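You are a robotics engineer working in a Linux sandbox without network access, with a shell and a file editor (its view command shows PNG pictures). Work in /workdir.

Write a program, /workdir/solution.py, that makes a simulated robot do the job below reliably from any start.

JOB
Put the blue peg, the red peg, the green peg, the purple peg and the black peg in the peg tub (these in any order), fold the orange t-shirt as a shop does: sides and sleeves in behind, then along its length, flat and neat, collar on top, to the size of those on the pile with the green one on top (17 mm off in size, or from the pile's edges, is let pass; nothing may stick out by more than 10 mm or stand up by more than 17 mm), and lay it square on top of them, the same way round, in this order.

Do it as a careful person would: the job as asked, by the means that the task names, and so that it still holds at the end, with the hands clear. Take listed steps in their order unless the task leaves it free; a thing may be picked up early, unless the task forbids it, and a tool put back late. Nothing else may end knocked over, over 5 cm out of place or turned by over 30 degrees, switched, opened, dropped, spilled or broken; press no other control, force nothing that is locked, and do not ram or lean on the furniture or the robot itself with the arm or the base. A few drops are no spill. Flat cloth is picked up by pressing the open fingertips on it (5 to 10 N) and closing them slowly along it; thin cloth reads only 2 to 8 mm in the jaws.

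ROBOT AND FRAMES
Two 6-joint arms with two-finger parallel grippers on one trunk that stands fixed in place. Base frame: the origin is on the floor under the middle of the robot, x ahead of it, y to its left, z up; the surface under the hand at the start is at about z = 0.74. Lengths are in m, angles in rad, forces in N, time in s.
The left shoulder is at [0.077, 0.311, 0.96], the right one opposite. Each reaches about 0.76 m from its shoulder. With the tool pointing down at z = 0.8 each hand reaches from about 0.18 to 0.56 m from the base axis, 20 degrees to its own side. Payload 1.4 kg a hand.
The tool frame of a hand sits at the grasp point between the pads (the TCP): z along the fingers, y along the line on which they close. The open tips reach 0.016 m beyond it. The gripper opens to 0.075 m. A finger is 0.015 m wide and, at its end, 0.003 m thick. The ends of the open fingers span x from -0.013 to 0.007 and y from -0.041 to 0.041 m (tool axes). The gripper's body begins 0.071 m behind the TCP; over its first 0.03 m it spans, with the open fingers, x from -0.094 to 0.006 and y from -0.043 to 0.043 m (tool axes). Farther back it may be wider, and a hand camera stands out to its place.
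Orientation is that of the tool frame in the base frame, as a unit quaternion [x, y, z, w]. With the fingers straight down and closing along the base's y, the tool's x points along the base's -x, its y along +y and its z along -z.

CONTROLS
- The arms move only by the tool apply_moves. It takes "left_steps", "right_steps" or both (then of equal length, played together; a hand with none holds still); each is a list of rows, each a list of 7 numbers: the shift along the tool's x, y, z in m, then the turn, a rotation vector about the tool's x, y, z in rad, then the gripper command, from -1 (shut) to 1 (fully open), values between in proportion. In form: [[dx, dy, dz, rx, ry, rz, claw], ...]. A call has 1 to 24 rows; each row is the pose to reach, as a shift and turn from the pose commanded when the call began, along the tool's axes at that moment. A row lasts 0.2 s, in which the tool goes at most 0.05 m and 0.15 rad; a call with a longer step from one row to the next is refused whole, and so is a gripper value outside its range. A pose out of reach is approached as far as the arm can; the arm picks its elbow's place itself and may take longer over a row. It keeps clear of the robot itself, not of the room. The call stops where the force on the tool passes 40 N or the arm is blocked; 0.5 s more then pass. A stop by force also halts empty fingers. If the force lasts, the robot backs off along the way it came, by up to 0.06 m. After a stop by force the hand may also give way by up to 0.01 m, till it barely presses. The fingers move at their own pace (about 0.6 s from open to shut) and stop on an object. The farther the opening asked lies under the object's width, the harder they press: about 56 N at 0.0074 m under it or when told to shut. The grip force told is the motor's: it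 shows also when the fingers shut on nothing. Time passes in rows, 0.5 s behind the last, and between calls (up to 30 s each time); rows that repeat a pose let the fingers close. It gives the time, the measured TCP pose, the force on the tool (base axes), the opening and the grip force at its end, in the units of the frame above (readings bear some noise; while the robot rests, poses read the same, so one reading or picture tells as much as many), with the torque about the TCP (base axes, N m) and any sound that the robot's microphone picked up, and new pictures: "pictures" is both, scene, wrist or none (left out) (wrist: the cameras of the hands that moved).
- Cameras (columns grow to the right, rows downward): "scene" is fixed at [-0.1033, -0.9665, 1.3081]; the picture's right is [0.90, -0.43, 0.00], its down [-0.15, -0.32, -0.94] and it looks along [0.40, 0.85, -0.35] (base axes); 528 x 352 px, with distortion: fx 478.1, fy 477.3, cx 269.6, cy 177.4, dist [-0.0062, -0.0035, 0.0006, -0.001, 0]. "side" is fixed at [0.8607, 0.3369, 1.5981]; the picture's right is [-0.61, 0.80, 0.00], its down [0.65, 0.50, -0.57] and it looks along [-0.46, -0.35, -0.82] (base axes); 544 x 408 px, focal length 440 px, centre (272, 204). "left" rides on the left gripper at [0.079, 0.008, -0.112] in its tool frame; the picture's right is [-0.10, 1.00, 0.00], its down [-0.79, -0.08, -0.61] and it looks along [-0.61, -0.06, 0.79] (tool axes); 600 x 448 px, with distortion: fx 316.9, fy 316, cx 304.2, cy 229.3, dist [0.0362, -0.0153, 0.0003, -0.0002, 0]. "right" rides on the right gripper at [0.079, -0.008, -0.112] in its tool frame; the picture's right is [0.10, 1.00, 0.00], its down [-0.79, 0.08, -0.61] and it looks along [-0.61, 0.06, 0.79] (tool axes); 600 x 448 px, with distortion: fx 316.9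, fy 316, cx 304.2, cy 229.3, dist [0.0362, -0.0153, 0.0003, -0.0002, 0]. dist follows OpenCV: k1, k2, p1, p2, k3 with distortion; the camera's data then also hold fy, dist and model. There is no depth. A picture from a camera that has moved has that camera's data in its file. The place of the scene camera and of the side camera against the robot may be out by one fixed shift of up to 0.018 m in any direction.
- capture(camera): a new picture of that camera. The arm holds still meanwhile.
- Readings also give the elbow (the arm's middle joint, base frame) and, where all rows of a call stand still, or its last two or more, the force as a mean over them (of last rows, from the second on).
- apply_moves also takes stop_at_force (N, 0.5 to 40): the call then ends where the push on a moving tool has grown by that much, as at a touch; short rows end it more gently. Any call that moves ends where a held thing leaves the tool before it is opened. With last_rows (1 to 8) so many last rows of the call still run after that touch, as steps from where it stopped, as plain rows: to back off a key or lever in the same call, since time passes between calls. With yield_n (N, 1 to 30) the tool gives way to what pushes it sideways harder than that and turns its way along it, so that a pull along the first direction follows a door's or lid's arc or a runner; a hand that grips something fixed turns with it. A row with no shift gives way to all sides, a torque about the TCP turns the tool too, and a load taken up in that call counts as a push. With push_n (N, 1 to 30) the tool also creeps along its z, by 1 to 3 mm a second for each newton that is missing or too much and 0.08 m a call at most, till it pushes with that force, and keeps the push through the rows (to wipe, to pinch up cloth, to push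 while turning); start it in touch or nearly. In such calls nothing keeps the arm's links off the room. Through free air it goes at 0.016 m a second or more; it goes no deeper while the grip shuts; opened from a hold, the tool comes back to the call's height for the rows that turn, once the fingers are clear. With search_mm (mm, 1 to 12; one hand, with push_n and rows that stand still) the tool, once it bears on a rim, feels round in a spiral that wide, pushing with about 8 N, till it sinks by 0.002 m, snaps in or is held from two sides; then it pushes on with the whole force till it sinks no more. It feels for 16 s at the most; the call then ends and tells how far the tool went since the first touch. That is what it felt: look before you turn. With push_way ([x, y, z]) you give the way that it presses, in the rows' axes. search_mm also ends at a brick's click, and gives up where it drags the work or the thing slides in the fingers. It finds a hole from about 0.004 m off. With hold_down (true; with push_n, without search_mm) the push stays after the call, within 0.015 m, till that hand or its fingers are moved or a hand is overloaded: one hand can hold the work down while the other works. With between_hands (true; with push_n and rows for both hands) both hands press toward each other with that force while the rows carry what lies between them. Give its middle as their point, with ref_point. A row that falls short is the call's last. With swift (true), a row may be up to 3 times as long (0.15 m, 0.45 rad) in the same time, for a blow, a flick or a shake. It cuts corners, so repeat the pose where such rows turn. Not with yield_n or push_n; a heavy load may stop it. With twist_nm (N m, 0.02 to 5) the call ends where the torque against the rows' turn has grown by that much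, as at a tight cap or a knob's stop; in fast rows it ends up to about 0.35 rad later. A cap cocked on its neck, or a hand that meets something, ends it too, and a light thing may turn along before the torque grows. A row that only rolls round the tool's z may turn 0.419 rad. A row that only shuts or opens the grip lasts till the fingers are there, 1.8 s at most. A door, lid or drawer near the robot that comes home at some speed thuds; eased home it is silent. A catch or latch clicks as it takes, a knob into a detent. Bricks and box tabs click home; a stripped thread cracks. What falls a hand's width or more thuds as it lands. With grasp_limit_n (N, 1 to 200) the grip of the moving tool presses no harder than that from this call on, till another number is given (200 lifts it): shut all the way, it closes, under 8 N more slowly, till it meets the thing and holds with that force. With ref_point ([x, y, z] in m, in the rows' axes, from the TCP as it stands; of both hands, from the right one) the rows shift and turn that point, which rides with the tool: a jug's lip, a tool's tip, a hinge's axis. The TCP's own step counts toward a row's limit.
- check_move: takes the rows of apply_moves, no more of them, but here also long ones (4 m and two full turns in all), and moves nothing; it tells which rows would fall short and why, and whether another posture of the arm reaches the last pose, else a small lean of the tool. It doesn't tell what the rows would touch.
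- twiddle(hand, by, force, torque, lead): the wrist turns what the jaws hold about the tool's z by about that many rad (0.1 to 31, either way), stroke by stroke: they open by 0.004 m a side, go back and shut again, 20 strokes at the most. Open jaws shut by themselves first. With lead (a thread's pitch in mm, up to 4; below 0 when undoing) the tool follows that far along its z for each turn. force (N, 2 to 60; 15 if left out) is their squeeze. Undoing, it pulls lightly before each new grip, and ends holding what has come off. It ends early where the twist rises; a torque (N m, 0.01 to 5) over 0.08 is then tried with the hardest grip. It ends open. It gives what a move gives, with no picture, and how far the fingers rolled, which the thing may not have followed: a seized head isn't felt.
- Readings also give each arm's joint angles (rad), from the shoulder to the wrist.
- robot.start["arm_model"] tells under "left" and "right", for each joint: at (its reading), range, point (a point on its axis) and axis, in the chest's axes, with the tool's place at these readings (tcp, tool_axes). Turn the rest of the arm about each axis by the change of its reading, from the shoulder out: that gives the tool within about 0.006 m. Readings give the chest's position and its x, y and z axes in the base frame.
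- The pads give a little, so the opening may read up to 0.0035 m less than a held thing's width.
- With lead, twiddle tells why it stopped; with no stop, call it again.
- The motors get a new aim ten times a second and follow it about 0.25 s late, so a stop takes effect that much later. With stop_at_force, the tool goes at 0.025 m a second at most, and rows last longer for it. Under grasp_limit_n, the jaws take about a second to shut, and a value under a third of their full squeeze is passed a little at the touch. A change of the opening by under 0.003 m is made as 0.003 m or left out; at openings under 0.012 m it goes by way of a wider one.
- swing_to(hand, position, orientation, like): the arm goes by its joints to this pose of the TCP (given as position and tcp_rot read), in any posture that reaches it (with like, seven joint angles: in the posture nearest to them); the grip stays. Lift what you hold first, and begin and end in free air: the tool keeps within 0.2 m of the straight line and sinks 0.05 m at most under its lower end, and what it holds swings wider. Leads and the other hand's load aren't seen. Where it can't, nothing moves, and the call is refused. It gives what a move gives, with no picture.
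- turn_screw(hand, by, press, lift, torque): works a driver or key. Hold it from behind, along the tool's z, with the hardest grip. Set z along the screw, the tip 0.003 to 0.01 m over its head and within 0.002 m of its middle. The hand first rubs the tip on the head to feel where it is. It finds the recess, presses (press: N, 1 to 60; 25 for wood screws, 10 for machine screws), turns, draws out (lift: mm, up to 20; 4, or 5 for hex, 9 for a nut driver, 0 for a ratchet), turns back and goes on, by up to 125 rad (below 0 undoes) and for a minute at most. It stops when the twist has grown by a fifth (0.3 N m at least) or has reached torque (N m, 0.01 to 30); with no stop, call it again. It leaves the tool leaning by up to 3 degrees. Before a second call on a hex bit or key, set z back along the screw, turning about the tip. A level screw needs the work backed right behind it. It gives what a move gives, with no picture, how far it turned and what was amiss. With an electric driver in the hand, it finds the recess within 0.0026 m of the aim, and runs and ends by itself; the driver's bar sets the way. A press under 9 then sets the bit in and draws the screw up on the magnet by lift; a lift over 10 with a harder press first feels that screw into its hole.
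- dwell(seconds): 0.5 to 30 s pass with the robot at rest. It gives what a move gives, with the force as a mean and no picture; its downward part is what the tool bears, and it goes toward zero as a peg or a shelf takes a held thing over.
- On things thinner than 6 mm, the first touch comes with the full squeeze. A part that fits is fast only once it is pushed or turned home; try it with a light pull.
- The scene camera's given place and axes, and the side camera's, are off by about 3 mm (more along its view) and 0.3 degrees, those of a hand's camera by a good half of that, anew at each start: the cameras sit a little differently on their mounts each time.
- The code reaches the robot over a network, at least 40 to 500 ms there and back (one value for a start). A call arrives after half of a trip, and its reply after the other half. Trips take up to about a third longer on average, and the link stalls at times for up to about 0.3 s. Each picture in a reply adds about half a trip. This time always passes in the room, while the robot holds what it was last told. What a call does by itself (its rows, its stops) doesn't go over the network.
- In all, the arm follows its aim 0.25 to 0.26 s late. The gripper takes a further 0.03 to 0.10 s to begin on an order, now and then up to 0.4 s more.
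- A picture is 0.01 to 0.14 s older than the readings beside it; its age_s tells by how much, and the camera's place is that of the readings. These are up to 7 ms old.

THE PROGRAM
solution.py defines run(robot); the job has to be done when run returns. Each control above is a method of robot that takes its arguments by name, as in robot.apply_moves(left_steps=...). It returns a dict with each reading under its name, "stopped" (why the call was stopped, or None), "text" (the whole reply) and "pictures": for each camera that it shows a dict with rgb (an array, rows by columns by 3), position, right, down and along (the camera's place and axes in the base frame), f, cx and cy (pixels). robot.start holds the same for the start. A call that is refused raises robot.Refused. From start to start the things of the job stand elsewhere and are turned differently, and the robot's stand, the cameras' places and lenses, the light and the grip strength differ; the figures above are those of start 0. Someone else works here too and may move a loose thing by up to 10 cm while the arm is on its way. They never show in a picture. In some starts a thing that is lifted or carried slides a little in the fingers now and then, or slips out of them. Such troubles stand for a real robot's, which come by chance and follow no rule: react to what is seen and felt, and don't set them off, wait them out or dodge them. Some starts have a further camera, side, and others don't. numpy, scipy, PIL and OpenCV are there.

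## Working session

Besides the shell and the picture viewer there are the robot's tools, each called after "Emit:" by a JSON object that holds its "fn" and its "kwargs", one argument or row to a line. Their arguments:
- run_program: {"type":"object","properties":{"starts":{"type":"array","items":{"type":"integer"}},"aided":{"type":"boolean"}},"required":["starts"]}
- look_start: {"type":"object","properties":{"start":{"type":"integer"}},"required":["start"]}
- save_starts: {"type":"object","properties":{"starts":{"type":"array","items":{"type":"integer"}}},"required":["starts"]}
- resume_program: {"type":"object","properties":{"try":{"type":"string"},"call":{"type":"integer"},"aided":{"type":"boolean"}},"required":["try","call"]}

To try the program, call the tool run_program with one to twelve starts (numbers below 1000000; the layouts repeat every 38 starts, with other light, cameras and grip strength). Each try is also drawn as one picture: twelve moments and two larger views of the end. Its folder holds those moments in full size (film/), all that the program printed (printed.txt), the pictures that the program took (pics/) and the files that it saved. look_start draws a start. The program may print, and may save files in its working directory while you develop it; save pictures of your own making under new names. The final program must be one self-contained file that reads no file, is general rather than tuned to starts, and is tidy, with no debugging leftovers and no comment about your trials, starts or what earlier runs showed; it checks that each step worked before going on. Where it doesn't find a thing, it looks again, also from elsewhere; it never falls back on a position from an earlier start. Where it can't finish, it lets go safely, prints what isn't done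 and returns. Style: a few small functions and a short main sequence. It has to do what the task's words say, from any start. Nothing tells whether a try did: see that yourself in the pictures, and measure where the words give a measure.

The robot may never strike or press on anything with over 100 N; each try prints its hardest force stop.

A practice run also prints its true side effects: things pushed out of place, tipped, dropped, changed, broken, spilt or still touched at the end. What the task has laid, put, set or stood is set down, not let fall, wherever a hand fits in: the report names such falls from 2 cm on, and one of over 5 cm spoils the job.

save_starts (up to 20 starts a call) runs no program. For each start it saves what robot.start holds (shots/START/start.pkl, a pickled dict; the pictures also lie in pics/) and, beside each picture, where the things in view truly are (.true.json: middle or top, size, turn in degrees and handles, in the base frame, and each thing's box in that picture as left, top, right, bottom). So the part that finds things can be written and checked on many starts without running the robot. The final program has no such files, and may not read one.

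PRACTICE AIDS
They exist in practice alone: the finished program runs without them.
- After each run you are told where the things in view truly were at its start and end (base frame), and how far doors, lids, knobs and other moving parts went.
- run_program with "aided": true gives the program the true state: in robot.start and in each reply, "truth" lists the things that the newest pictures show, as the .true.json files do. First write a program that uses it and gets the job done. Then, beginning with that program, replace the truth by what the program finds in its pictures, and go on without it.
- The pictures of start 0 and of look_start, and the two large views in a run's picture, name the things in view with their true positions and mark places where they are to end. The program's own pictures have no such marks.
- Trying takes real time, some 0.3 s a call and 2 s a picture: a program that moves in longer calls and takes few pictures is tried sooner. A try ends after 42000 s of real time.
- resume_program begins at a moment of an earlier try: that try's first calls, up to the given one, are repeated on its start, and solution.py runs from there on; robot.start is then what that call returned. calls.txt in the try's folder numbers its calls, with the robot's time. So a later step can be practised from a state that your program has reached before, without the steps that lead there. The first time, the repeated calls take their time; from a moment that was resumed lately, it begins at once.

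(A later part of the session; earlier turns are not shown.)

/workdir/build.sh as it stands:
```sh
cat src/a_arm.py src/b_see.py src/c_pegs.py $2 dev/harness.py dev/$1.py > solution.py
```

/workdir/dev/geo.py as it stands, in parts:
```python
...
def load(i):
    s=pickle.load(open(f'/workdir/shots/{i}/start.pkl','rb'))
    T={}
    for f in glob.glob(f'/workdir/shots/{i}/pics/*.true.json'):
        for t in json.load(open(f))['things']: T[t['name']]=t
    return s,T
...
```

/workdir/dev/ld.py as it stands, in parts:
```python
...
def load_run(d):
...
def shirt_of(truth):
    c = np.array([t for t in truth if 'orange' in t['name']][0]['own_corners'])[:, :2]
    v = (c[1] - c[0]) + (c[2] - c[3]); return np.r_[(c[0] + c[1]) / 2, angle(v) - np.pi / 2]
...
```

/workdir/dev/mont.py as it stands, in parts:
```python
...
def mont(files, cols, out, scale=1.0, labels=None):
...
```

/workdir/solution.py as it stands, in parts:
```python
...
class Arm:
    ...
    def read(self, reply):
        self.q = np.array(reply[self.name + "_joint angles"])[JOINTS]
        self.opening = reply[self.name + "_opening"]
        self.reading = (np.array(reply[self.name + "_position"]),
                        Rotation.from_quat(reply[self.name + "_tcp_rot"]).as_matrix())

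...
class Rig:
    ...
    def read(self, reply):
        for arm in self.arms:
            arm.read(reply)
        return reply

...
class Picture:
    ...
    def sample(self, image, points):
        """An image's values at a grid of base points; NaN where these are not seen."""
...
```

```bash
cd /workdir; cat src/c_cloth.py; cat dev/fake.py; cat dev/ld.py
```

```text
# ---------------------------------------------------------------- the shirt

P = dict(gap=0.028, out=0.004, dip=4, press=4.0, follow=0.0, lay=15, hem_c=0.010, tip_c=0.006, peak=0.7, shut="rows",
         hem_line=0.089, tip_line=0.092, hem_u=0.02, lgap=0.04, ldip=8, lpeak=0.11, llay=15, lend=0.415, pgap=0.06, ptilt=25, pout=0.01)


def find_shirt(rig):
    """Finds the open shirt and calibrates the right arm on its outline."""
    arm, pics = rig.right, []
    for place, yaw in (((0.42, -0.25), 90), ((0.45, -0.25), -70), ((0.45, 0.0), 70), ((0.55, -0.5), -90)):
        pics.append(rig.overlook(arm, place, 0.4, rad(yaw)))
        shirt, score = match_shirt(pics)
        if score > 0.55 and len(pics) > 1:
            break
    if score < 0.45:
        raise Failed("the orange t-shirt was not found")
    for place, height, yaw in (((0.0, -0.12), 0.3, -80), ((0.32, -0.22), 0.2, -10), ((0.36, 0.15), 0.28, 30),
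                               ((0.02, 0.14), 0.18, 70)):
        pics.append(rig.overlook(arm, placed(shirt, place), height, rad(yaw)))
    shirt, error = fit_shirt(pics, shirt, arm)
    edge = table_edge(pics, shirt)
    note(rig, "found", shirt, "err", error, "edge", edge, "offs", np.degrees(arm.errors[:6]), arm.errors[6:9], arm.errors[12:])
    return shirt, edge


def find_pile(rig, shirt):
    """The pose and size of the pile's top shirt."""
    arm = rig.right
    for place in ((0.17, -0.4), (0.35, -0.42), (0.0, -0.42), (0.17, -0.6)):
        seen = see_pile(rig.overlook(arm, placed(shirt, place), 0.42, rad(-90)))
        if seen:
            pile, size = see_pile(rig.overlook(arm, seen[0], 0.42, seen[0][2] - np.pi / 2)) or seen
            note(rig, "pile", pile, size, "first", *seen)
            return pile, size
    raise Failed("the pile with the green t-shirt was not found")


def upright(arm, p, yaw, side=0.0, spin=0.0, tilt=0):
    """The hand's orientation nearest to a wanted tilt with which it reaches a place and the air above it."""
    for t in sorted(range(-25, 61 if spin else 51, 5), key=lambda t: abs(t - tilt - 1)):
        R = pointing(yaw, rad(t), side, spin)
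        if arm.reaches(p, R) and arm.reaches(p + 0.02 * UP - 0.03 * R[:, 2], R):
            return R
    raise Failed(f"the place {np.round(p[:2], 2)} is out of reach")


def touch(rig, arm, p, R, gap, press):
    """Sets the open fingertips down and presses them on."""
    if np.linalg.norm(arm.goal()[0] - p) > 0.09:
        rig.go(arm, p + 0.012 * UP - 0.04 * R[:, 2], R, gap)
    rig.move(arm, arm.line(p + 0.012 * UP, R, gap, pace=0.02))
    rig.settle(arm)
    rig.move(arm, arm.line(p, pace=0.007) + arm.stay(press=press))
    note(rig, "touch", arm=arm, snap=True)


def pinch(rig, arm, edge, inward, R, gap, out):
    """Pinches an edge up: one fingertip goes on the table beside it, the other on the cloth."""
    across = R[:, 1] * np.sign(R[:, 1] @ inward)
    start = at(edge, TABLE + 0.001) - out * inward + gap / 2 * across
    end = at(start + P["follow"] * (gap / 2 - 0.002) * across, TABLE + 0.001)
    touch(rig, arm, start, R, gap, P["press"])
    steps = []
    if P["shut"] == "rows":
        widths = np.linspace(gap, 0.013, int((gap - 0.013) / 0.007) + 2)[1:]
        for i, width in enumerate([*widths, 0, 0, 0]):
            steps += arm.line(end + (start - end) * width / gap, gap=width, press=P["press"] * (1 - 0.1 * (i % 2)))
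        rig.move(arm, steps)
    elif P["shut"] == "ease":
        widths = np.linspace(gap, 0.013, int((gap - 0.013) / 0.007) + 2)[1:]
        for i, (width, press) in enumerate([(w, P["press"]) for w in widths] + [(0, P["press"]), (0, 1), (0, 0), (0, -2)]):
            steps += arm.line(end + (start - end) * width / gap, gap=width, press=press * (1 - 0.1 * (i % 2)))
        rig.move(arm, steps)
    elif P["shut"] == "one":
        rig.move(arm, arm.line(end, gap=0.0, press=P["press"]))
    elif P["shut"] == "limit":
        rig.move(arm, arm.line(end, gap=0.0, press=P["press"]), grasp_limit_n=40)
    note(rig, "shut", arm=arm, snap=True)
    return arm.opening > 0.001


def outermost(pic, guess, outward, z=CLOTH, within=0.07):
    """The point of the shirt's outline near a guess that lies farthest out."""
    points = pic.ground(pic.cloth, z)
    points = points[np.linalg.norm(points[:, :2] - guess[:2], axis=1) < within]
    if len(points) < 10:
        raise Failed("the shirt's edge is not where it should be")
    return points[np.argsort(points @ outward)[-3:]].mean(0)


def hover(rig, arm, p, R):
    """A picture from just above a place that the hand is going to touch."""
    rig.go(arm, p + 0.02 * UP - 0.045 * R[:, 2], R, OPEN)
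    return rig.look(arm)


def bring_near(rig, shirt, edge):
    """Slides the open shirt toward the robot till both sleeves are within reach."""
    arm = rig.right
    room = min(edge - 0.012, shirt[0] - 0.235)

    def far(shift):
        return max(arm.span(placed(shirt, (0.34, v)) + shift) for v in (-0.25, 0.25))

    ways = [d * heading(np.pi + a) for d in np.arange(0, 0.2, 0.01) for a in rad(np.arange(-20, 61, 10))]
    ways = [w for w in ways if -w[0] <= max(room, 0)]
    shift = min(ways, key=lambda w: max(far(w), 0.625) + 0.15 * np.linalg.norm(w) + 0.15 * abs(w[1]))
    note(rig, "pull", shift, "far", far(0), far(shift))
    if np.linalg.norm(shift) < 0.015:
        return shirt
    p = placed(shirt, (0.235, 0), CLOTH) + 0.15 * shift / np.linalg.norm(shift)
    R = upright(arm, p + shift, shirt[2])
    touch(rig, arm, p, R, OPEN, 3.0)
    rig.move(arm, arm.line(p + shift, press=3.0, pace=0.012) + arm.stay(press=2.5) + arm.line(p + shift + 0.02 * UP))
    pics = [rig.overlook(arm, placed(shirt, (0.22, v)) + shift, 0.4, rad(yaw)) for v, yaw in ((0.05, 90), (-0.05, -80))]
    shirt = fit_shirt(pics, shirt + shift)[0]
    note(rig, "pulled", shirt, pics=pics)
    return shirt


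def fold_corner(rig, shirt, side, corner, outward, shift, line, slack, height):
    """Lays a corner of the shirt over a fold line that runs along it."""
    arm = rig.right
    inward = -side * heading(shirt[2] + np.pi / 2)
    guess = placed(shirt, corner * [1, side], CLOTH)
    R = upright(arm, guess + shift * heading(shirt[2]), shirt[2], side * rad(-P["dip"]))
    for attempt in range(2):
        seen = outermost(hover(rig, arm, guess, R), guess, heading(shirt[2] + side * outward))
        note(rig, "corner off", local(shirt, seen) - corner * [1, side])
        if pinch(rig, arm, seen + shift * heading(shirt[2]), inward, R, P["gap"], P["out"]):
            break
    else:
        raise Failed("a corner of the shirt could not be pinched")
    start = arm.goal()[0]
    held = corner[1] + P["out"] - P["gap"] / 2 * (1 + P["follow"])
    end = placed(shirt, (corner[0] + shift, side * (2 * line - held + slack)), TABLE + height)
    R1 = upright(arm, end, shirt[2], side * rad(P["lay"]))
    steps = []
    for a in np.linspace(0, np.pi, int(np.linalg.norm(end - start) / 0.015) + 2)[1:]:
        share = 0.3 * (1 - np.cos(a)) + 0.4 * a / np.pi
        steps += arm.line(start + share * (end - start) + P["peak"] * (held - line) * np.sin(a) * UP, blend(R, R1, share))
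    done = rig.move(arm, steps)
    note(rig, "laid", done, arm=arm, snap=True)
    rig.move(arm, arm.line(end + 0.004 * inward, gap=0.02) + arm.line(end + 0.008 * inward)
             + arm.line(end + 0.025 * inward + 0.006 * UP, pace=0.01) + arm.line(end + 0.03 * inward + 0.04 * UP))
    return done


def widths(pics, shirt, side):
    """How far the outline lies from the middle line on one side, at some distances from the hem."""
    points = cloth_points(pics, shirt) * [1, side]
    near = [points[(np.abs(points[:, 0] - u) < 0.025) & (points[:, 1] > 0.03), 1] for u in (0.04, 0.13, 0.22, 0.31, 0.39)]
    return np.array([np.median(v) if len(v) else np.nan for v in near])


def fold_sides(rig, shirt):
    arm = rig.right
    for side in (-1, 1):
        fold_corner(rig, shirt, side, HALF[0], rad(135), P["hem_u"], P["hem_line"], P["hem_c"], 0.012)
        fold_corner(rig, shirt, side, HALF[3], rad(76), -0.003, P["tip_line"], P["tip_c"], 0.012 if side < 0 else 0.02)
        pics = [rig.overlook(arm, placed(shirt, (0.22, 0)), 0.38, shirt[2] + np.pi / 2)]
        if side < 0:
            pics.append(rig.overlook(arm, placed(shirt, (0.22, 0.13)), 0.38, shirt[2] + np.pi / 2))
            new = fit_shirt(pics, shirt, beyond=-0.04)[0]
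            note(rig, "moved", new - shirt)
            shirt = new
        note(rig, "widths", widths(pics, shirt, -1), widths(pics, shirt, 1), pics=pics[:1])
    a, b = widths(pics, shirt, -1), widths(pics, shirt, 1)
    ok = np.isfinite(a + b)
    slope, middle = np.polyfit(np.array([0.04, 0.13, 0.22, 0.31, 0.39])[ok], ((b - a) / 2)[ok], 1)
    points = cloth_points(pics, shirt)
    hem = np.median(points[(points[:, 0] < 0.04) & (np.abs(points[:, 1]) < 0.06), 0])
    return np.r_[placed(shirt, (hem, middle))[:2], shirt[2] + slope]


def fold_length(rig, strip):
    """Lays the hem on the shoulders."""
    arm = rig.right
    ahead = heading(strip[2])
    guess = placed(strip, (0, 0))
    R = upright(arm, guess + 0.015 * ahead, strip[2], spin=np.pi / 2, tilt=P["ldip"]) 
    for attempt in range(2):
        seen = outermost(hover(rig, arm, guess, R), guess, -ahead, within=0.03)
        if pinch(rig, arm, placed(strip, (local(strip, seen)[0], 0)), ahead, R, P["lgap"], 0.004):
            break
    else:
        raise Failed("the hem could not be pinched")
    start = arm.goal()[0]
    end = placed(strip, (P["lend"] - 0.012, 0), TABLE + 0.025)
    R1 = upright(arm, end, strip[2], spin=np.pi / 2, tilt=-P["llay"])
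    steps = []
    for a in np.linspace(0, np.pi, 22)[1:]:
        share = 0.3 * (1 - np.cos(a)) + 0.4 * a / np.pi
        p = start + share * (end - start) + P["lpeak"] * np.sin(a) * UP
        steps += arm.line(p, upright(arm, p, strip[2], spin=np.pi / 2, tilt=P["ldip"] - share * (P["ldip"] + P["llay"])))
    done = rig.move(arm, steps[:10])
    note(rig, "half", done, arm=arm, snap=True)
    done = done and rig.move(arm, steps[10:])
    note(rig, "laid", done, arm=arm, snap=True)
    end = arm.goal()[0]
    rig.move(arm, arm.line(end + 0.004 * ahead, gap=0.025) + arm.line(end + 0.008 * ahead)
             + arm.line(end + 0.025 * ahead + 0.006 * UP, pace=0.01) + arm.line(end + 0.025 * ahead + 0.05 * UP))
    return see_packet(rig, np.r_[placed(strip, (0.33, 0))[:2], strip[2]], TABLE)


def see_packet(rig, guess, z):
    pic = rig.overlook(rig.right, guess, 0.36, guess[2] + (np.pi / 2 if z == TABLE else -np.pi / 2))
    pose, size, error = fit_box(pic, pic.cloth[::2], z + np.array([0.004, 0.014]))
    pose[2] = guess[2] + wrap(pose[2] - guess[2], np.pi)
    note(rig, "packet", pose, size, error, pics=[pic])
    return pose, size


def lay_on_pile(rig, packet, size, pile):
    """Lifts the folded shirt by its fold, turns it over in the air and draws it onto the pile."""
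    arm = rig.right
    ahead = heading(packet[2])
    guess = placed(packet, (-size[0] / 2, 0))
    R = upright(arm, guess + 0.015 * ahead, packet[2], spin=np.pi / 2, tilt=P["ptilt"])
    seen = outermost(hover(rig, arm, guess, R), guess, -ahead, TABLE + 0.008, 0.03)
    if not pinch(rig, arm, placed(packet, (local(packet, seen)[0], 0)), ahead, R, P["pgap"], P["pout"]):
        raise Failed("the folded shirt could not be pinched")
    start, hang = arm.goal()[0], size[0] - 0.015
    top = at(start + 0.1 * ahead, TABLE + hang + 0.075)
    done = rig.move(arm, arm.line(start + 0.04 * UP, pace=0.015) + arm.line(top, upright(arm, top, packet[2], spin=np.pi / 2, tilt=15), pace=0.025))
    note(rig, "lifted", done, arm=arm, snap=True)
    end = placed(pile, (-0.229 / 2 + 0.012, 0), TABLE + 0.042 + 0.012)
    ways = [(beyond, share, tilt) for beyond in np.arange(0.03, -0.1, -0.015) for share in (0, 0.33, 0.67, 1) for tilt in (30, 45, 60, 75, 85)]
    for beyond, share, tilt in sorted(ways, key=lambda w: -w[0] + 0.02 * w[1] + 0.0001 * w[2]):
        over = at(end + (hang + beyond - 0.03 * np.sin(rad(tilt))) * heading(pile[2]), top[2])
        R = pointing(pile[2] + share * wrap(arm.bearing(over) - pile[2]), rad(tilt), spin=-np.pi / 2)
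        if arm.reaches(over, R):
            break
    note(rig, "way", beyond, share, tilt)
    done = rig.move(arm, arm.swing(over, R, pace=0.022) + arm.stay(2))
    note(rig, "over", beyond, done, arm=arm, snap=True)
    for share in np.linspace(0, 1, 11):
        try:
            R1 = upright(arm, end, pile[2] + share * wrap(arm.bearing(end) - pile[2]), spin=-np.pi / 2, tilt=55)
            break
        except Failed:
            pass
    note(rig, "end skew", share * np.degrees(wrap(arm.bearing(end) - pile[2])))
    low = at(over, end[2] + hang - 0.025)
    steps = arm.line(low, pace=0.02)
    for share in np.linspace(0, 1, 16)[1:]:
        p = low + share * (end - low)
        steps += arm.line(at(p, end[2] + (low[2] - end[2]) * (1 - share) ** 1.15), blend(R, R1, share))
    done = rig.move(arm, steps)
    rig.settle(arm)
    note(rig, "down", done, arm=arm, snap=True)
    back = -heading(pile[2])
    rig.move(arm, arm.line(end + 0.002 * back, gap=0.035) + arm.line(end + 0.004 * back) + arm.line(end + 0.045 * back + 0.008 * UP, pace=0.012))
    see_packet(rig, pile, TABLE + 0.042)
"""Kinematic stand-in for the robot, to catch slips in the code before a real try."""
import sys, pickle, json, glob, os, numpy as np
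from scipy.spatial.transform import Rotation
src=open('/workdir/solution.py').read(); G={}; exec(compile(src,'solution.py','exec'),G); cv2=G['cv2']
class Fake:
    class Refused(Exception): pass
    def __init__(s,n):
        s.start=pickle.load(open(f'/workdir/shots/{n%38}/start.pkl','rb')); T={}
        for f in glob.glob(f'/workdir/shots/{n%38}/pics/*.true.json'):
            for t in json.load(open(f))['things']: T[t['name']]=t
        s.T=T; c=np.array(T['orange t-shirt']['own_corners'])[:,:2]; v=(c[1]-c[0])+(c[2]-c[3]); s.sh=np.r_[(c[0]+c[1])/2,G['angle'](v)-np.pi/2]
        s.edge=s.sh[0]-0.085; s.pile=np.r_[s.sh[:2]+[0.18,-0.43],0.1]; s.shape=G['OUTLINE'].copy(); s.holds=0; s.shut=False; s.peg=None
        s.arms={h:G['Arm'](s.start,h,{}) for h in('left','right')}; s.r={k:v for k,v in s.start.items() if k!='pictures'}
        s.loc={h:G['Picture'](s.start['pictures'][h],s.arms[h]).mount for h in s.arms}; s.hand={h:np.load(f'/workdir/dev/hand_{h}.npy') for h in s.arms}
    def apply_moves(s,**kw):
        for h,a in s.arms.items():
            rows=kw.get(h+'_steps')
            if rows is None: continue
            assert 1<=len(rows)<=24; p0,R0=a.command; last=np.zeros(3),np.eye(3)
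            for r in rows:
                d,R=np.array(r[:3]),G['rot'](r[3:6]); assert np.linalg.norm(d-last[0])<=0.05 and np.linalg.norm(G['rotvec'](last[1].T@R))<=0.15 and -1<=r[6]<=1; last=d,R
                p,R=p0+R0@d,R0@R; old=a.goal()[0]; q=a.solve(p+R@G['TIP'],R,-0.05); a.aim=a.aim if q is None else q; tip=a.goal()[0]
                if q is None: print('miss',h,p)
                if h=='right':
                    if r[6]==1 and tip[2]<0.745 and old[2]<0.745: s.sh[:2]+=(tip-old)[:2]
                    if s.shut and r[6]>-1: s.released()
                    s.shut=r[6]==-1
                else:
                    if r[6]==-1 and not s.peg and tip[2]<0.77: s.peg=min([n for n in s.T if 'tub' not in n and 'peg' in n],key=lambda n:np.linalg.norm(np.array(s.T[n]['centre'])-tip)); s.T.pop(s.peg)
                    if r[6]>-1: s.peg=None
            a.command=p,R; q=np.zeros(7); a.q=a.aim; q[G['JOINTS']]=a.aim-(G['RIG'].__dict__[h].trail*G['DEAD_BAND']+G['RIG'].__dict__[h].bias)
            s.r.update({h+'_joint angles':list(q),h+'_position':list(p),h+'_tcp_rot':list(Rotation.from_matrix(R).as_quat()),h+'_opening':max(0.021 if h=='left' else 0.004,(r[6]+1)*0.0375)}); n=len(rows)
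            a.q=q[G['JOINTS']]
        s.r['t']+=0.2*n+0.8
        return dict(s.r)
    def check_move(s,**kw): return dict(text='')
    def released(s):
        s.holds+=1
        if s.holds==2: s.shape[:,1]=np.maximum(s.shape[:,1],-0.093)
        if s.holds==4: s.shape[:,1]=np.minimum(s.shape[:,1],0.093)
        if s.holds==5: s.shape[:,0]=np.maximum(s.shape[:,0],0.22)
        if s.holds==6: s.sh=np.r_[G['placed'](s.pile,(-0.335,0))[:2],s.pile[2]]
    def capture(s,camera):
        d=dict(s.start['pictures'][camera]); a=s.arms[camera]; tip,R=a.chain(a.q)[:2]; c,C=tip+R@s.loc[camera][0],R@s.loc[camera][1]
        d.update(position=c,right=C[:,0],down=C[:,1],along=C[:,2]); pic=G['Picture'](d,a)
        im=np.zeros((448,600,3),np.uint8); im[:]=(110,100,90)
        def poly(pts,col):
            L=(pts-c)@C
            if L[:,2].max()<0.03: return
            pts=np.vstack([np.linspace(p,q,30) for p,q in zip(pts,np.roll(pts,-1,0))]); L=(pts-c)@C; L=L[L[:,2]>0.02]; f=L[:,:2]/L[:,2:]; r2=np.minimum((f**2).sum(1,keepdims=True),2)
            uv=f*(1+pic.dist[0]*r2+pic.dist[1]*r2**2)*pic.K.diagonal()[:2]+pic.K[:2,2]
            cv2.fillPoly(im,[np.int32(np.clip(uv,-9000,9000)*8)],col,cv2.LINE_AA,3)
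        B=np.array([[-.5,-.5],[.5,-.5],[.5,.5],[-.5,.5]]); pl=G['placed']
        poly(pl((s.edge+0.4,-0.2,0),B*[0.8,1.6]),(210,205,195)); poly(pl(s.pile,B*[0.22,0.18],0.772),(80,150,90)); poly(pl(s.pile,B*[0.04,0.05]-[0.04,0],0.78),(220,190,80))
        poly(pl(s.sh,s.shape,0.742 if s.holds<6 else 0.79),(200,100,40))
        for n,t in s.T.items():
            if 'tub' in n:
                for z in np.linspace(0.74,0.8,12): poly(pl((*t.get('top',t.get('centre'))[:2],np.radians(t['yaw'])),B*0.122,z),(190,165,20))
            elif 'peg' in n:
                for z in (0.741,0.748,0.755): poly(pl((*t['centre'][:2],np.radians(t['yaw'])),B*[0.076,0.024],z),dict(blue=(30,70,170),red=(170,30,35),green=(20,120,60),purple=(110,50,150),black=(30,30,30))[n.split()[0]])
        im[s.hand[camera]&(np.arange(448)>170)[:,None]&(np.abs(np.arange(600)-300)<270)]=20; d['rgb']=im
        return {'pictures':{camera:d},'stopped':None}
init=G['Rig'].__init__
def hook(self,robot): init(self,robot); G['RIG']=self
G['Rig'].__init__=hook
P0=dict(G.get('P',{}))
for n in map(int,sys.argv[1:]):
    G.get('P',{}).update(P0)
    d=f'/tmp/fake_start{n}'; os.system(f'rm -rf {d}; mkdir -p {d}'); os.chdir(d); f=Fake(n); G['run'](f); print(n,'t',round(f.r['t']))
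"""Loads a try's pictures as Picture objects. exec after the solution's code."""
import pickle, glob, json, os, sys
sys.path.insert(0,'/workdir/dev'); from mont import mont
np.set_printoptions(precision=4,suppress=True,linewidth=190)
def load_run(d):
    if not d.startswith('/'): d=glob.glob('/workdir/runs/'+d)[-1]
    st, log = pickle.load(open(d + '/log.pkl', 'rb'))
    arms = {h: Arm(st, h, {}) for h in ('left', 'right')}
    files = sorted(f for f in glob.glob(d + '/pics/*.png') if not os.path.basename(f).startswith('000'))
    pics = []
    for i, (name, kw, r) in enumerate(log):
        if 'left_joint angles' in r:
            for a in arms.values(): a.read(r)
        if name == 'capture':
            f = files.pop(0); assert kw['camera'] in f, (f, kw)
            if kw['camera'] not in arms: continue
            data = json.load(open(f[:-4] + '.json')); data['rgb'] = cv2.imread(f)[..., ::-1].copy()
            p = Picture(data, arms[kw['camera']]); p.call = i + 1; p.truth = r.get('truth'); p.file = f; p.rgb=data['rgb']
            pics.append(p)
    return st, arms, pics, log
def shirt_of(truth):
    c = np.array([t for t in truth if 'orange' in t['name']][0]['own_corners'])[:, :2]
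    v = (c[1] - c[0]) + (c[2] - c[3]); return np.r_[(c[0] + c[1]) / 2, angle(v) - np.pi / 2]
def load_005(s):
    d = f'/workdir/runs/005_start{s}'; st = pickle.load(open(d + '/start.pkl', 'rb')); L = pickle.load(open(d + '/log.pkl', 'rb'))
    arms = {h: Arm(st, h, {}) for h in ('left', 'right')}; pics = []
    for tag, cmd, r in L:
        for a in arms.values(): a.read(r)
        for h, p in r.get('pictures', {}).items():
            if h in arms: pics.append(Picture(p, arms[h])); pics[-1].truth = r.get('truth'); pics[-1].rgb=p['rgb']
    return st, arms, pics
```

```bash
cd /workdir; sh build.sh x4; tail -20 solution.py | head -5
```

```text
        experiment(spy)
    except Exception:
        say(traceback.format_exc()[-700:]); print(traceback.format_exc()[-200:])
    finally:
        pickle.dump((robot.start, spy.log), open('log.pkl', 'wb'))
```

Emit:
{"fn": "run_program", "kwargs": {
  "starts": [1]
}}

```text
start 1: the program ran to its end; ended at 24 s after 93 calls; force stops 0; side effects: none; picture: runs/011_start1/film.png
truly, at the start (base frame, m): blue peg middle [0.327, 0.371, 0.748], turned -19.0 degrees; peg tub top [0.584, 0.292, 0.744], turned 150.0 degrees; red peg middle [0.283, 0.116, 0.748], turned -11.0 degrees; green peg middle [0.274, 0.259, 0.748], turned -143.0 degrees; purple peg middle [0.438, 0.16, 0.748], turned -3.0 degrees; black peg middle [0.399, 0.219, 0.748], turned 12.0 degrees; orange t-shirt middle [0.469, -0.149, 0.742], its own corners (two of the hem, then the upper outer ends) [[0.241, -0.32, 0.742], [0.234, 0.013, 0.742], [0.579, 0.106, 0.743], [0.589, -0.399, 0.743]], the middle of its top edge [0.672, -0.145, 0.742], 100% lying open; peg tub middle [0.584, 0.292, 0.77], turned -120.0 degrees
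truly, at the end (base frame, m): blue peg middle [0.327, 0.371, 0.748], turned -19.0 degrees; peg tub top [0.584, 0.292, 0.744], turned 150.0 degrees; red peg middle [0.283, 0.116, 0.748], turned -11.0 degrees; green peg middle [0.274, 0.259, 0.748], turned -143.0 degrees; purple peg middle [0.438, 0.16, 0.748], turned -3.0 degrees; black peg middle [0.399, 0.219, 0.748], turned 12.0 degrees; orange t-shirt middle [0.469, -0.149, 0.742], its own corners (two of the hem, then the upper outer ends) [[0.241, -0.32, 0.742], [0.234, 0.013, 0.742], [0.579, 0.106, 0.743], [0.589, -0.399, 0.743]], the middle of its top edge [0.672, -0.145, 0.742], 100% lying open; folded green t-shirt middle [0.418, -0.587, 0.771], turned -118.0 degrees; peg tub middle [0.584, 0.292, 0.77], turned -120.0 degrees; folded cream t-shirt middle [0.416, -0.578, 0.75], turned -121.0 degrees
0 0 0.1 0.17 0.17 0.17 0.17  -    -    -  
0 15 0.1 0.29 0.19 0.18 0.17 0.16  -    -  
0 30 0.1 0.32 0.32 0.30 0.18 0.17  -    -  
0 45 0.1 0.32 0.33 0.33 0.33 0.17  -    -  
0 -20 0.1 0.15 0.16 0.17 0.17 0.15 0.37* 0.37*
-45 0 0.1 0.21 0.21 0.20 0.19  -    -    -  
-45 25 0.05 0.27 0.27 0.23 0.21 0.19  -    -  
-90 0 0.05 0.22 0.22 0.21 0.20  -    -    -  
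-90 25 0.0 0.22 0.22 0.22 0.20 0.20  -    -  
-90 -22 0.05 0.22 0.22 0.22 0.21 0.20 0.37* 0.37*
0 0 0.3 0.20 0.20 0.22 0.22 0.22 0.19 0.15
0 -20 0.3 0.15 0.17 0.17 0.18 0.17 0.15 0.37*
-135 0 0.05 0.26 0.26 0.24 0.21  -    -    -
```

```bash
cd /workdir; cat dev/mont.py; ls runs/007_start24 runs/007_start24/film; tail -22 runs/007_start24/dev.txt | cut -c1-170; python3 - <<'E'
import pickle,numpy as np
st=pickle.load(open('/workdir/shots/0/start.pkl','rb'))
print(np.round(st['arm_model']['right']['range'],2))
E
```

```text
import sys, cv2, numpy as np
def mont(files, cols, out, scale=1.0, labels=None):
    ims=[]
    for i,f in enumerate(files):
        im=cv2.imread(f) if isinstance(f,str) else f.copy()
        if im is None: continue
        if scale!=1: im=cv2.resize(im,None,fx=scale,fy=scale,interpolation=cv2.INTER_AREA if scale<1 else cv2.INTER_CUBIC)
        lab=labels[i] if labels else (f[-28:] if isinstance(f,str) else str(i))
        cv2.putText(im,lab,(3,14),cv2.FONT_HERSHEY_SIMPLEX,0.45,(0,0,0),3)
        cv2.putText(im,lab,(3,14),cv2.FONT_HERSHEY_SIMPLEX,0.45,(0,255,255),1)
        ims.append(im)
    h=max(i.shape[0] for i in ims); w=max(i.shape[1] for i in ims)
    rows=(len(ims)+cols-1)//cols
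    M=np.zeros((rows*h,cols*w,3),np.uint8)
    for k,im in enumerate(ims):
        r,c=divmod(k,cols); M[r*h:r*h+im.shape[0],c*w:c*w+im.shape[1]]=im
    cv2.imwrite(out,M)
if __name__=='__main__':
    mont(sys.argv[4:],int(sys.argv[2]),sys.argv[1],float(sys.argv[3]))
runs/007_start24:
calls.txt
dev.txt
film
film.png
log.pkl
pics
printed.txt
s01_touch.jpg
s02_pulled.jpg
s03_pulled.jpg
s04_touch.jpg
s05_shut.jpg
s06_laid.jpg
s07_touch.jpg
s08_shut.jpg
s09_laid.jpg
s10_widths.jpg
s11_touch.jpg
s12_shut.jpg
s13_laid.jpg
s14_touch.jpg
s15_shut.jpg
s16_laid.jpg
s17_widths.jpg
s18_touch.jpg
s19_shut.jpg
s20_half.jpg
s21_laid.jpg
s22_packet.jpg
s23_touch.jpg
s24_shut.jpg
s25_lifted.jpg
s26_over.jpg
s27_down.jpg
s28_packet.jpg
solution.py

runs/007_start24/film:
00_0s.png
01_19s.png
02_34s.png
03_54s.png
04_69s.png
05_88s.png
06_101s.png
07_122s.png
08_137s.png
09_169s.png
10_189s.png
11_212s.png
[120.1| 962] #74 corner off [0.0047 0.0033]
[125.4| 988] #79 touch err [ 0.3 -1.5 -1.7] tilt 4 Fz 9.6 open 0.0283 grip 0.0
[127.4|1043] #81 shut err [1.7 4.7 0.3] tilt 3 Fz 5.9 open 0.0023 grip 59.3
[129.7|1102] #83 laid True err [-1.7 -2.8 -4.8] tilt 14 Fz 1.8 open 0.0023 grip 58.7
[135.4|1159] #87 corner off [-0.0564 -0.0274]
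[140.8|1247] #92 touch err [0.1 1.5 6.6] tilt 40 Fz 7.5 open 0.0281 grip 0.1
[142.9|1296] #94 shut err [3.9 7.9 8.7] tilt 42 Fz 2.5 open 0.0028 grip 6.3
[147.5|1386] #96 laid True err [ 0.5 -2.2 11.2] tilt 29 Fz 1.5 open 0.0028 grip 6.2
[154.4|1429] #100 widths [0.0954 0.0925 0.0895 0.0862 0.0836] [0.0918 0.0918 0.0908 0.0927 0.0912] top 0.768
[163.3|1461] #107 touch err [-10.7  -0.6  -6.9] tilt 8 Fz 1.6 open 0.04 grip 0.0
[165.6|1516] #109 shut err [-7.5  0.5 -1.7] tilt 8 Fz 9.8 open 0.003 grip 15.2
[168.9|1586] #111 half True err [-188.9  -13.    97.5] tilt 1 Fz -1.8 open 0.0028 grip 13.5
[171.9|1650] #113 laid True err [ -9.6   1.6 -10.8] tilt 23 Fz 0.6 open 0.0028 grip 13.3
[176.0|1704] #117 packet [ 0.6267 -0.2681  0.0832] [0.2186 0.1955] 0.0016 top 0.786
[181.8|1732] #121 touch err [-3.  -0.2 -1.4] tilt 24 Fz 7.4 open 0.0598 grip 0.1
[184.7|1804] #123 shut err [-7.1  0.4  0.9] tilt 23 Fz 6.9 open 0.0039 grip 16.1
[188.6|1914] #125 lifted True err [-1.4  1.1  1.9] tilt 40 Fz -2.6 open 0.0039 grip 15.5
[188.6|1920] #126 way 0.03 0 85
[199.1|2168] #128 over 0.03 True err [-1.5 -3.2 11.1] tilt 86 Fz 0.6 open 0.0039 grip 15.6
[199.1|2173] #129 end skew -0.0
[206.0|2345] #133 down True err [1.5 0.4 1.8] tilt 55 Fz 2.4 open 0.0037 grip 14.9
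[211.4|2407] #137 packet [ 0.5783 -0.6255  0.1662] [0.2137 0.1699] 0.0047 top 0.836
[[-2.58  3.02]
 [-1.54  2.06]
 [ 0.    0.  ]
 [ 0.03  3.05]
 [-1.54  1.54]
 [ 0.03  3.11]
 [-2.06  2.06]]
```

View /workdir/runs/007_start24/film.png

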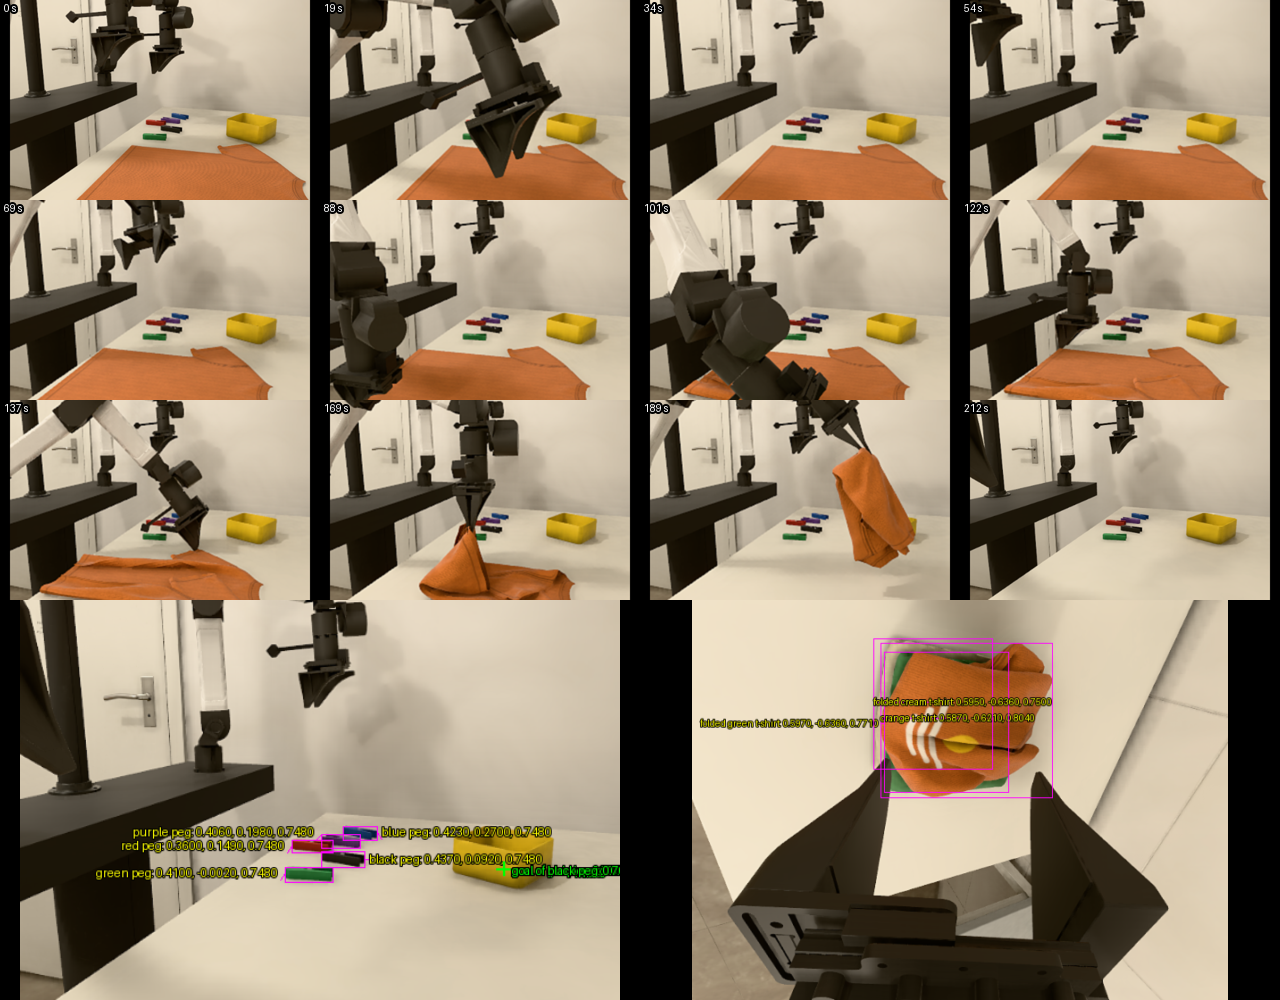

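```bash
cd /workdir; cat > dev/t8.py <<'E'
exec(open('/workdir/solution.py').read().split('# ---------------------------------------------------------------- development')[0]); exec(open('/workdir/dev/ld.py').read())
def ortho(pic, z=0.74, x=(0.05, 0.55), y=(-0.8, 0.2), res=0.004):
    X, Y = np.meshgrid(np.arange(x[1], x[0], -res), np.arange(y[1], y[0], -res), indexing='ij')
    G = np.stack([X, Y, np.full(X.shape, z)], -1)
    return np.nan_to_num(np.dstack([pic.sample(pic.colour[..., k], G) for k in (2, 1, 0)]) * 215).clip(0, 255).astype(np.uint8)
ims=[];L=[]
for d in sorted(glob.glob('runs/008_*')):
    st,arms,pics,log=load_run('/workdir/'+d)
    r=[p for p in pics if p.arm.name=='right']
    for p in r[-2:]: ims.append(ortho(p)); L.append(d[-7:])
    print(d,[l[12:110] for l in open(d+'/dev.txt') if 'pile' in l][:1])
mont(ims,4,'dev/a.png',1,L)
import json
for n in range(38):
    T={}
    for f in glob.glob(f'/workdir/shots/{n}/pics/*.true.json'):
        for t in json.load(open(f))['things']: T[t['name']]=t
    s=shirt_of(T.values()); print(n,'%.2f %.2f %.0f'%(s[0],s[1],np.degrees(s[2])),end=' | ')
E
python3 dev/t8.py
```

```text
runs/008_start0 [' pile (array([ 0.5327, -0.6843, -0.2008]), array([0.2059, 0.1764]))\n']
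runs/008_start1 [' pile (array([ 0.4164, -0.5842, -0.4872]), array([0.2024, 0.1749]))\n']
runs/008_start11 [' pile (array([ 0.5461, -0.7901, -0.2683]), array([0.2053, 0.1766]))\n']
runs/008_start15 [' pile None\n']
runs/008_start17 [' pile (array([ 0.4858, -0.7031, -0.2235]), array([0.2057, 0.1757]))\n']
runs/008_start21 [' pile (array([ 0.4046, -0.5731, -0.1512]), array([0.2058, 0.1747]))\n']
runs/008_start23 [' pile (array([ 0.4758, -0.7406, -0.3913]), array([0.2062, 0.1753]))\n']
runs/008_start27 [' pile (array([ 0.405 , -0.5797,  0.0524]), array([0.2061, 0.1756]))\n']
runs/008_start28 [' pile None\n']
runs/008_start30 [' pile (array([ 0.5778, -0.7059,  0.0394]), array([0.204 , 0.1737]))\n']
runs/008_start33 [' pile (array([ 0.4079, -0.7612, -0.2303]), array([0.2069, 0.1766]))\n']
runs/008_start35 [' pile (array([ 0.5149, -0.5953, -0.0009]), array([0.2066, 0.1762]))\n']
0 0.33 -0.28 0 | 1 0.24 -0.15 1 | 2 0.32 -0.12 1 | 3 0.31 -0.13 1 | 4 0.28 -0.23 0 | 5 0.26 -0.15 -1 | 6 0.20 -0.28 -1 | 7 0.25 -0.19 -1 | 8 0.26 -0.16 -0 | 9 0.38 -0.33 -1 | 10 0.26 -0.25 0 | 11 0.35 -0.32 -4 | 12 0.18 -0.20 -0 | 13 0.21 -0.27 2 | 14 0.25 -0.19 0 | 15 0.20 -0.10 -2 | 16 0.21 -0.25 5 | 17 0.31 -0.35 4 | 18 0.30 -0.28 -0 | 19 0.32 -0.27 2 | 20 0.26 -0.20 1 | 21 0.20 -0.13 2 | 22 0.19 -0.20 -1 | 23 0.31 -0.29 4 | 24 0.38 -0.25 3 | 25 0.30 -0.19 3 | 26 0.21 -0.30 0 | 27 0.18 -0.20 1 | 28 0.29 -0.34 1 | 29 0.28 -0.20 -0 | 30 0.34 -0.25 -2 | 31 0.28 -0.29 -2 | 32 0.26 -0.12 0 | 33 0.33 -0.33 -1 | 34 0.35 -0.12 -4 | 35 0.32 -0.19 -2 | 36 0.26 -0.18 0 | 37 0.25 -0.23 3 | 
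```

View /workdir/dev/a.png

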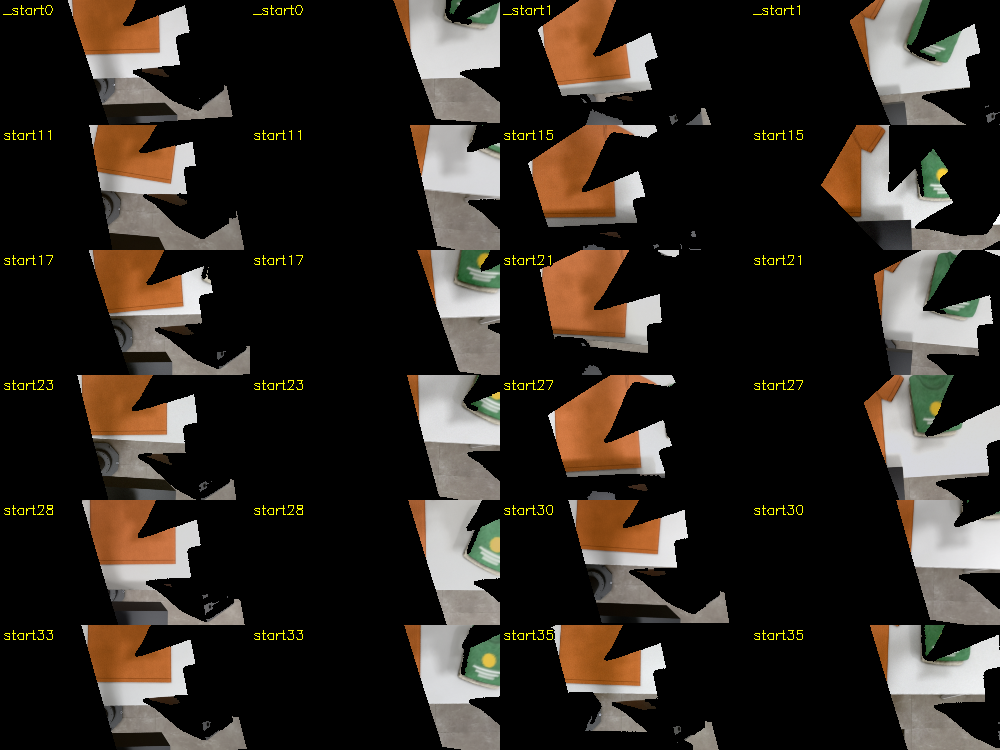

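```bash
cd /workdir; grep -h -E "found|pull " runs/007_start{9,24,34,10,12}/dev.txt | cut -c13-110; cat > dev/t8.py <<'E'
exec(open('/workdir/solution.py').read().split('# ---------------------------------------------------------------- development')[0]); exec(open('/workdir/dev/ld.py').read())
ims=[];L=[]
for n in (2,3,9,24,25,34,19,18,31,32,29,4):
    st=pickle.load(open(f'/workdir/shots/{n}/start.pkl','rb')); d=st['pictures']['scene']
    X,Y=np.meshgrid(np.arange(0.5,0.1,-0.002),np.arange(0.4,-0.4,-0.004),indexing='ij'); G=np.stack([X,Y,0.74+0*X],-1)-np.array(d['position'])
    z=G@np.array(d['along']); u=(G@np.array(d['right']))/z*d['f']+d['cx']; v=(G@np.array(d['down']))/z*d['f']+d['cy']
    im=cv2.remap(d['rgb'][...,::-1].copy(),u.astype(np.float32),v.astype(np.float32),1)
    for x in (0.2,0.3): im[int((0.5-x)/0.002),::3]=(255,0,0)
    ims.append(im); L.append(str(n))
mont(ims,6,'dev/a.png',1,L)
E
python3 dev/t8.py
```

```text
 #14 found [ 0.3829 -0.3304 -0.0281] err 0.3435 edge 0.097 offs [ 0.0488 -0.182  -0.3424  0.6672  
 #29 pull [-0.0846  0.0308  0.    ] far 0.7171 0.6329
 #14 found [ 0.3758 -0.2451  0.049 ] err 0.3281 edge 0.091 offs [-0.0865 -0.0473 -0.997  -0.9026  
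 #29 pull [-0.0779 -0.045   0.    ] far 0.7191 0.6307
 #14 found [ 0.3506 -0.1157 -0.0883] err 0.5256 edge 0.067 offs [-0.0957  0.7136 -1.7173  2.6341 -
 #29 pull [-0.05   -0.0866  0.    ] far 0.7661 0.6797
 #14 found [ 0.2604 -0.2527 -0.0041] err 0.533 edge 0.025 offs [-0.1194  0.5826  0.5702  1.755   0
 #29 pull [-0.  0.  0.] far 0.6171 0.6171
 #14 found [ 0.1774 -0.1936 -0.0235] err 0.5253 edge 0.16 offs [-0.0871  0.8136  0.0972 -1.3235  1
 #28 pull [-0.  0.  0.] far 0.5796 0.5796
```

View /workdir/dev/a.png

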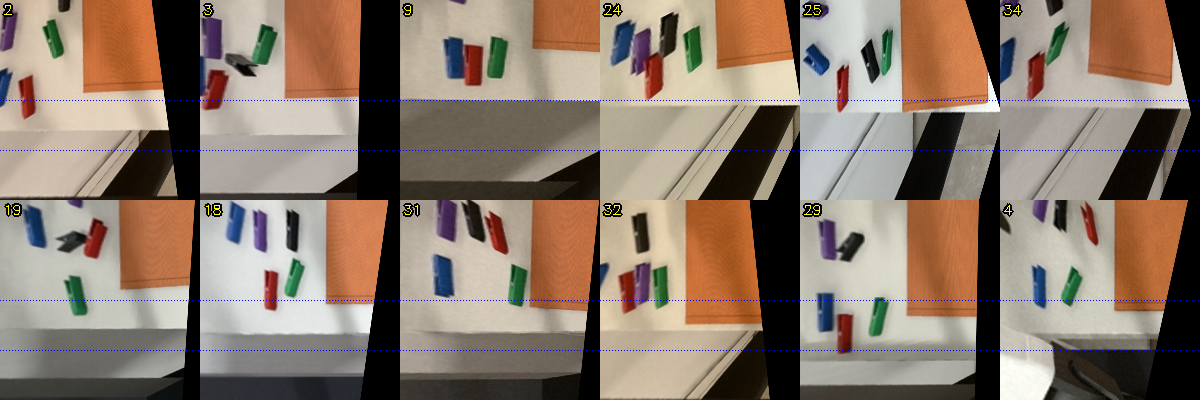

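```bash
cd /workdir; for s in 33 21; do echo == $s; grep -E "tub|down|grip|STOP" runs/008_start$s/dev.txt | cut -c1-175 | head -24; done; grep -h -i -E "side effects|fall" runs/008_start{11,15,17}/printed.txt | cut -c1-300
```

```text
== 33
[ 84.2| 265] STOPPED 37 stopped in row 8 (left hand): the arm was blocked; the commanded pose 
[125.8| 412] #56 grip err [ 64.8 -11.7  20.6] tilt 16 Fz 0.7 open 0.0 grip 33.1
[155.4| 501] #70 grip err [-51.7 -58.8   0.9] tilt 9 Fz 26.8 open 0.0203 grip 50.5
[160.3| 520] #73 tub [0.5547 0.0402 3.0599] [0.5752 0.0212 2.7389] err [ -9.8  66.7 -37.5] tilt 21 Fz -0.9 open 0.0199 grip 50.6
[162.5| 530] #75 tub [0.5752 0.0212 2.7389] [0.5758 0.0208 2.7377] err [ -4.2  78.6 -36.7] tilt 21 Fz -1.1 open 0.0199 grip 50.1
[171.1| 557] #80 down [0.5662 0.0032 0.7523] err [ 7.5 83.1 -6.6] tilt 27 Fz 17.5 open 0.0199 grip 50.4
[194.2| 608] #90 grip err [54.2  3.7 12.6] tilt 18 Fz 0.6 open 0.0 grip 38.1
[226.3| 689] #104 grip err [54.8  3.9 11.7] tilt 19 Fz 0.8 open 0.0 grip 37.1
[256.0| 769] STOPPED 118 stopped in row 4 (left hand): the force on the tool passed its limit a
[256.0| 769] #118 grip err [0. 0. 0.] tilt 19 Fz 2.7 open 0.0073 grip 0.0
[271.1| 804] #126 grip err [-3.4  1.1  3.4] tilt 29 Fz 8.7 open 0.0217 grip 49.2
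[275.5| 825] #129 tub [0.5758 0.0208 2.7377] [ 0.5743 -0.0153  1.3182] err [ -1.3   3.2 -13.2] tilt 16 Fz -2.2 open 0.0217 grip 49.8
[277.5| 834] #131 tub [ 0.5743 -0.0153  1.3182] [ 0.5744 -0.0175  2.8941] err [-0.9 -2.1 -2.1] tilt 18 Fz -2.5 open 0.0217 grip 49.5
[283.9| 856] #134 down [0.5785 0.0021 0.7523] err [ 1.2 -2.6  2.7] tilt 36 Fz 2.2 open 0.0217 grip 49.6
[298.1| 894] STOPPED 140 stopped in row 4 (left hand): the force on the tool passed its limit a
[298.1| 894] #140 grip err [0. 0. 0.] tilt 36 Fz 3.9 open 0.0458 grip 0.6
[302.6| 913] #143 tub [ 0.5744 -0.0175  2.8941] [ 0.575  -0.0151  2.9017] err [ 3.4 -6.5  6.9] tilt 19 Fz -1.3 open 0.0217 grip 50.3
[310.8| 937] #148 down [ 0.5671 -0.0279  0.765 ] err [ 0.5 -1.3  7.9] tilt 35 Fz 1.1 open 0.0217 grip 50.3
[327.9| 993] #156 grip err [ 0.7 -2.8  6.4] tilt 35 Fz 4.4 open 0.0213 grip 50.1
[332.7|1011] #159 tub [ 0.575  -0.0151  2.9017] [ 0.5758 -0.017   2.9035] err [ 2.4  2.8 -9.5] tilt 16 Fz -3.3 open 0.0213 grip 49.7
[341.3|1043] #164 down [ 0.5836 -0.0042  0.765 ] err [-1.  -0.2  1.3] tilt 35 Fz 4.2 open 0.0213 grip 50.0
    raise Failed(f"not in the tub: {', '.join(left)}")
<run_path>.Failed: not in the tub: red
== 21
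[ 79.1| 263] #43 grip err [-5.7  3.3 -0.3] tilt 24 Fz 8.8 open 0.02 grip 56.9
[ 82.9| 284] #46 tub [0.6225 0.227  0.5552] [0.6215 0.2212 0.5552] err [3.8 5.9 1.5] tilt 16 Fz -2.7 open 0.0197 grip 56.6
[ 88.1| 311] #50 down [0.6257 0.2004 0.749 ] err [31.1 -5.9 46.2] tilt 33 Fz 8.3 open 0.02 grip 56.5
[100.6| 358] #58 grip err [-5.4  1.9 25.3] tilt 14 Fz 1.4 open 0.0455 grip 0.1
[115.1| 414] #68 grip err [-2.4 -4.5 26.7] tilt 15 Fz 2.1 open 0.0455 grip 0.1
[129.7| 459] #78 grip err [ 11.1 -22.   29.6] tilt 17 Fz 2.3 open 0.0461 grip 0.1
[146.4| 503] #88 grip err [ 28.7 -44.1  36. ] tilt 22 Fz 2.1 open 0.0 grip 38.6
[161.6| 539] #98 grip err [ 20.  -41.2  28.2] tilt 19 Fz 1.4 open 0.0455 grip 0.1
[178.4| 576] #108 grip err [ 25.3 -47.2  26.7] tilt 20 Fz 2.1 open 0.0 grip 44.1
[193.5| 612] #118 grip err [ 23.7 -41.8  43.2] tilt 25 Fz 1.3 open 0.0458 grip 0.1
    raise Failed(f"not in the tub: {', '.join(left)}")
<run_path>.Failed: not in the tub: blue, red, green, purple
```

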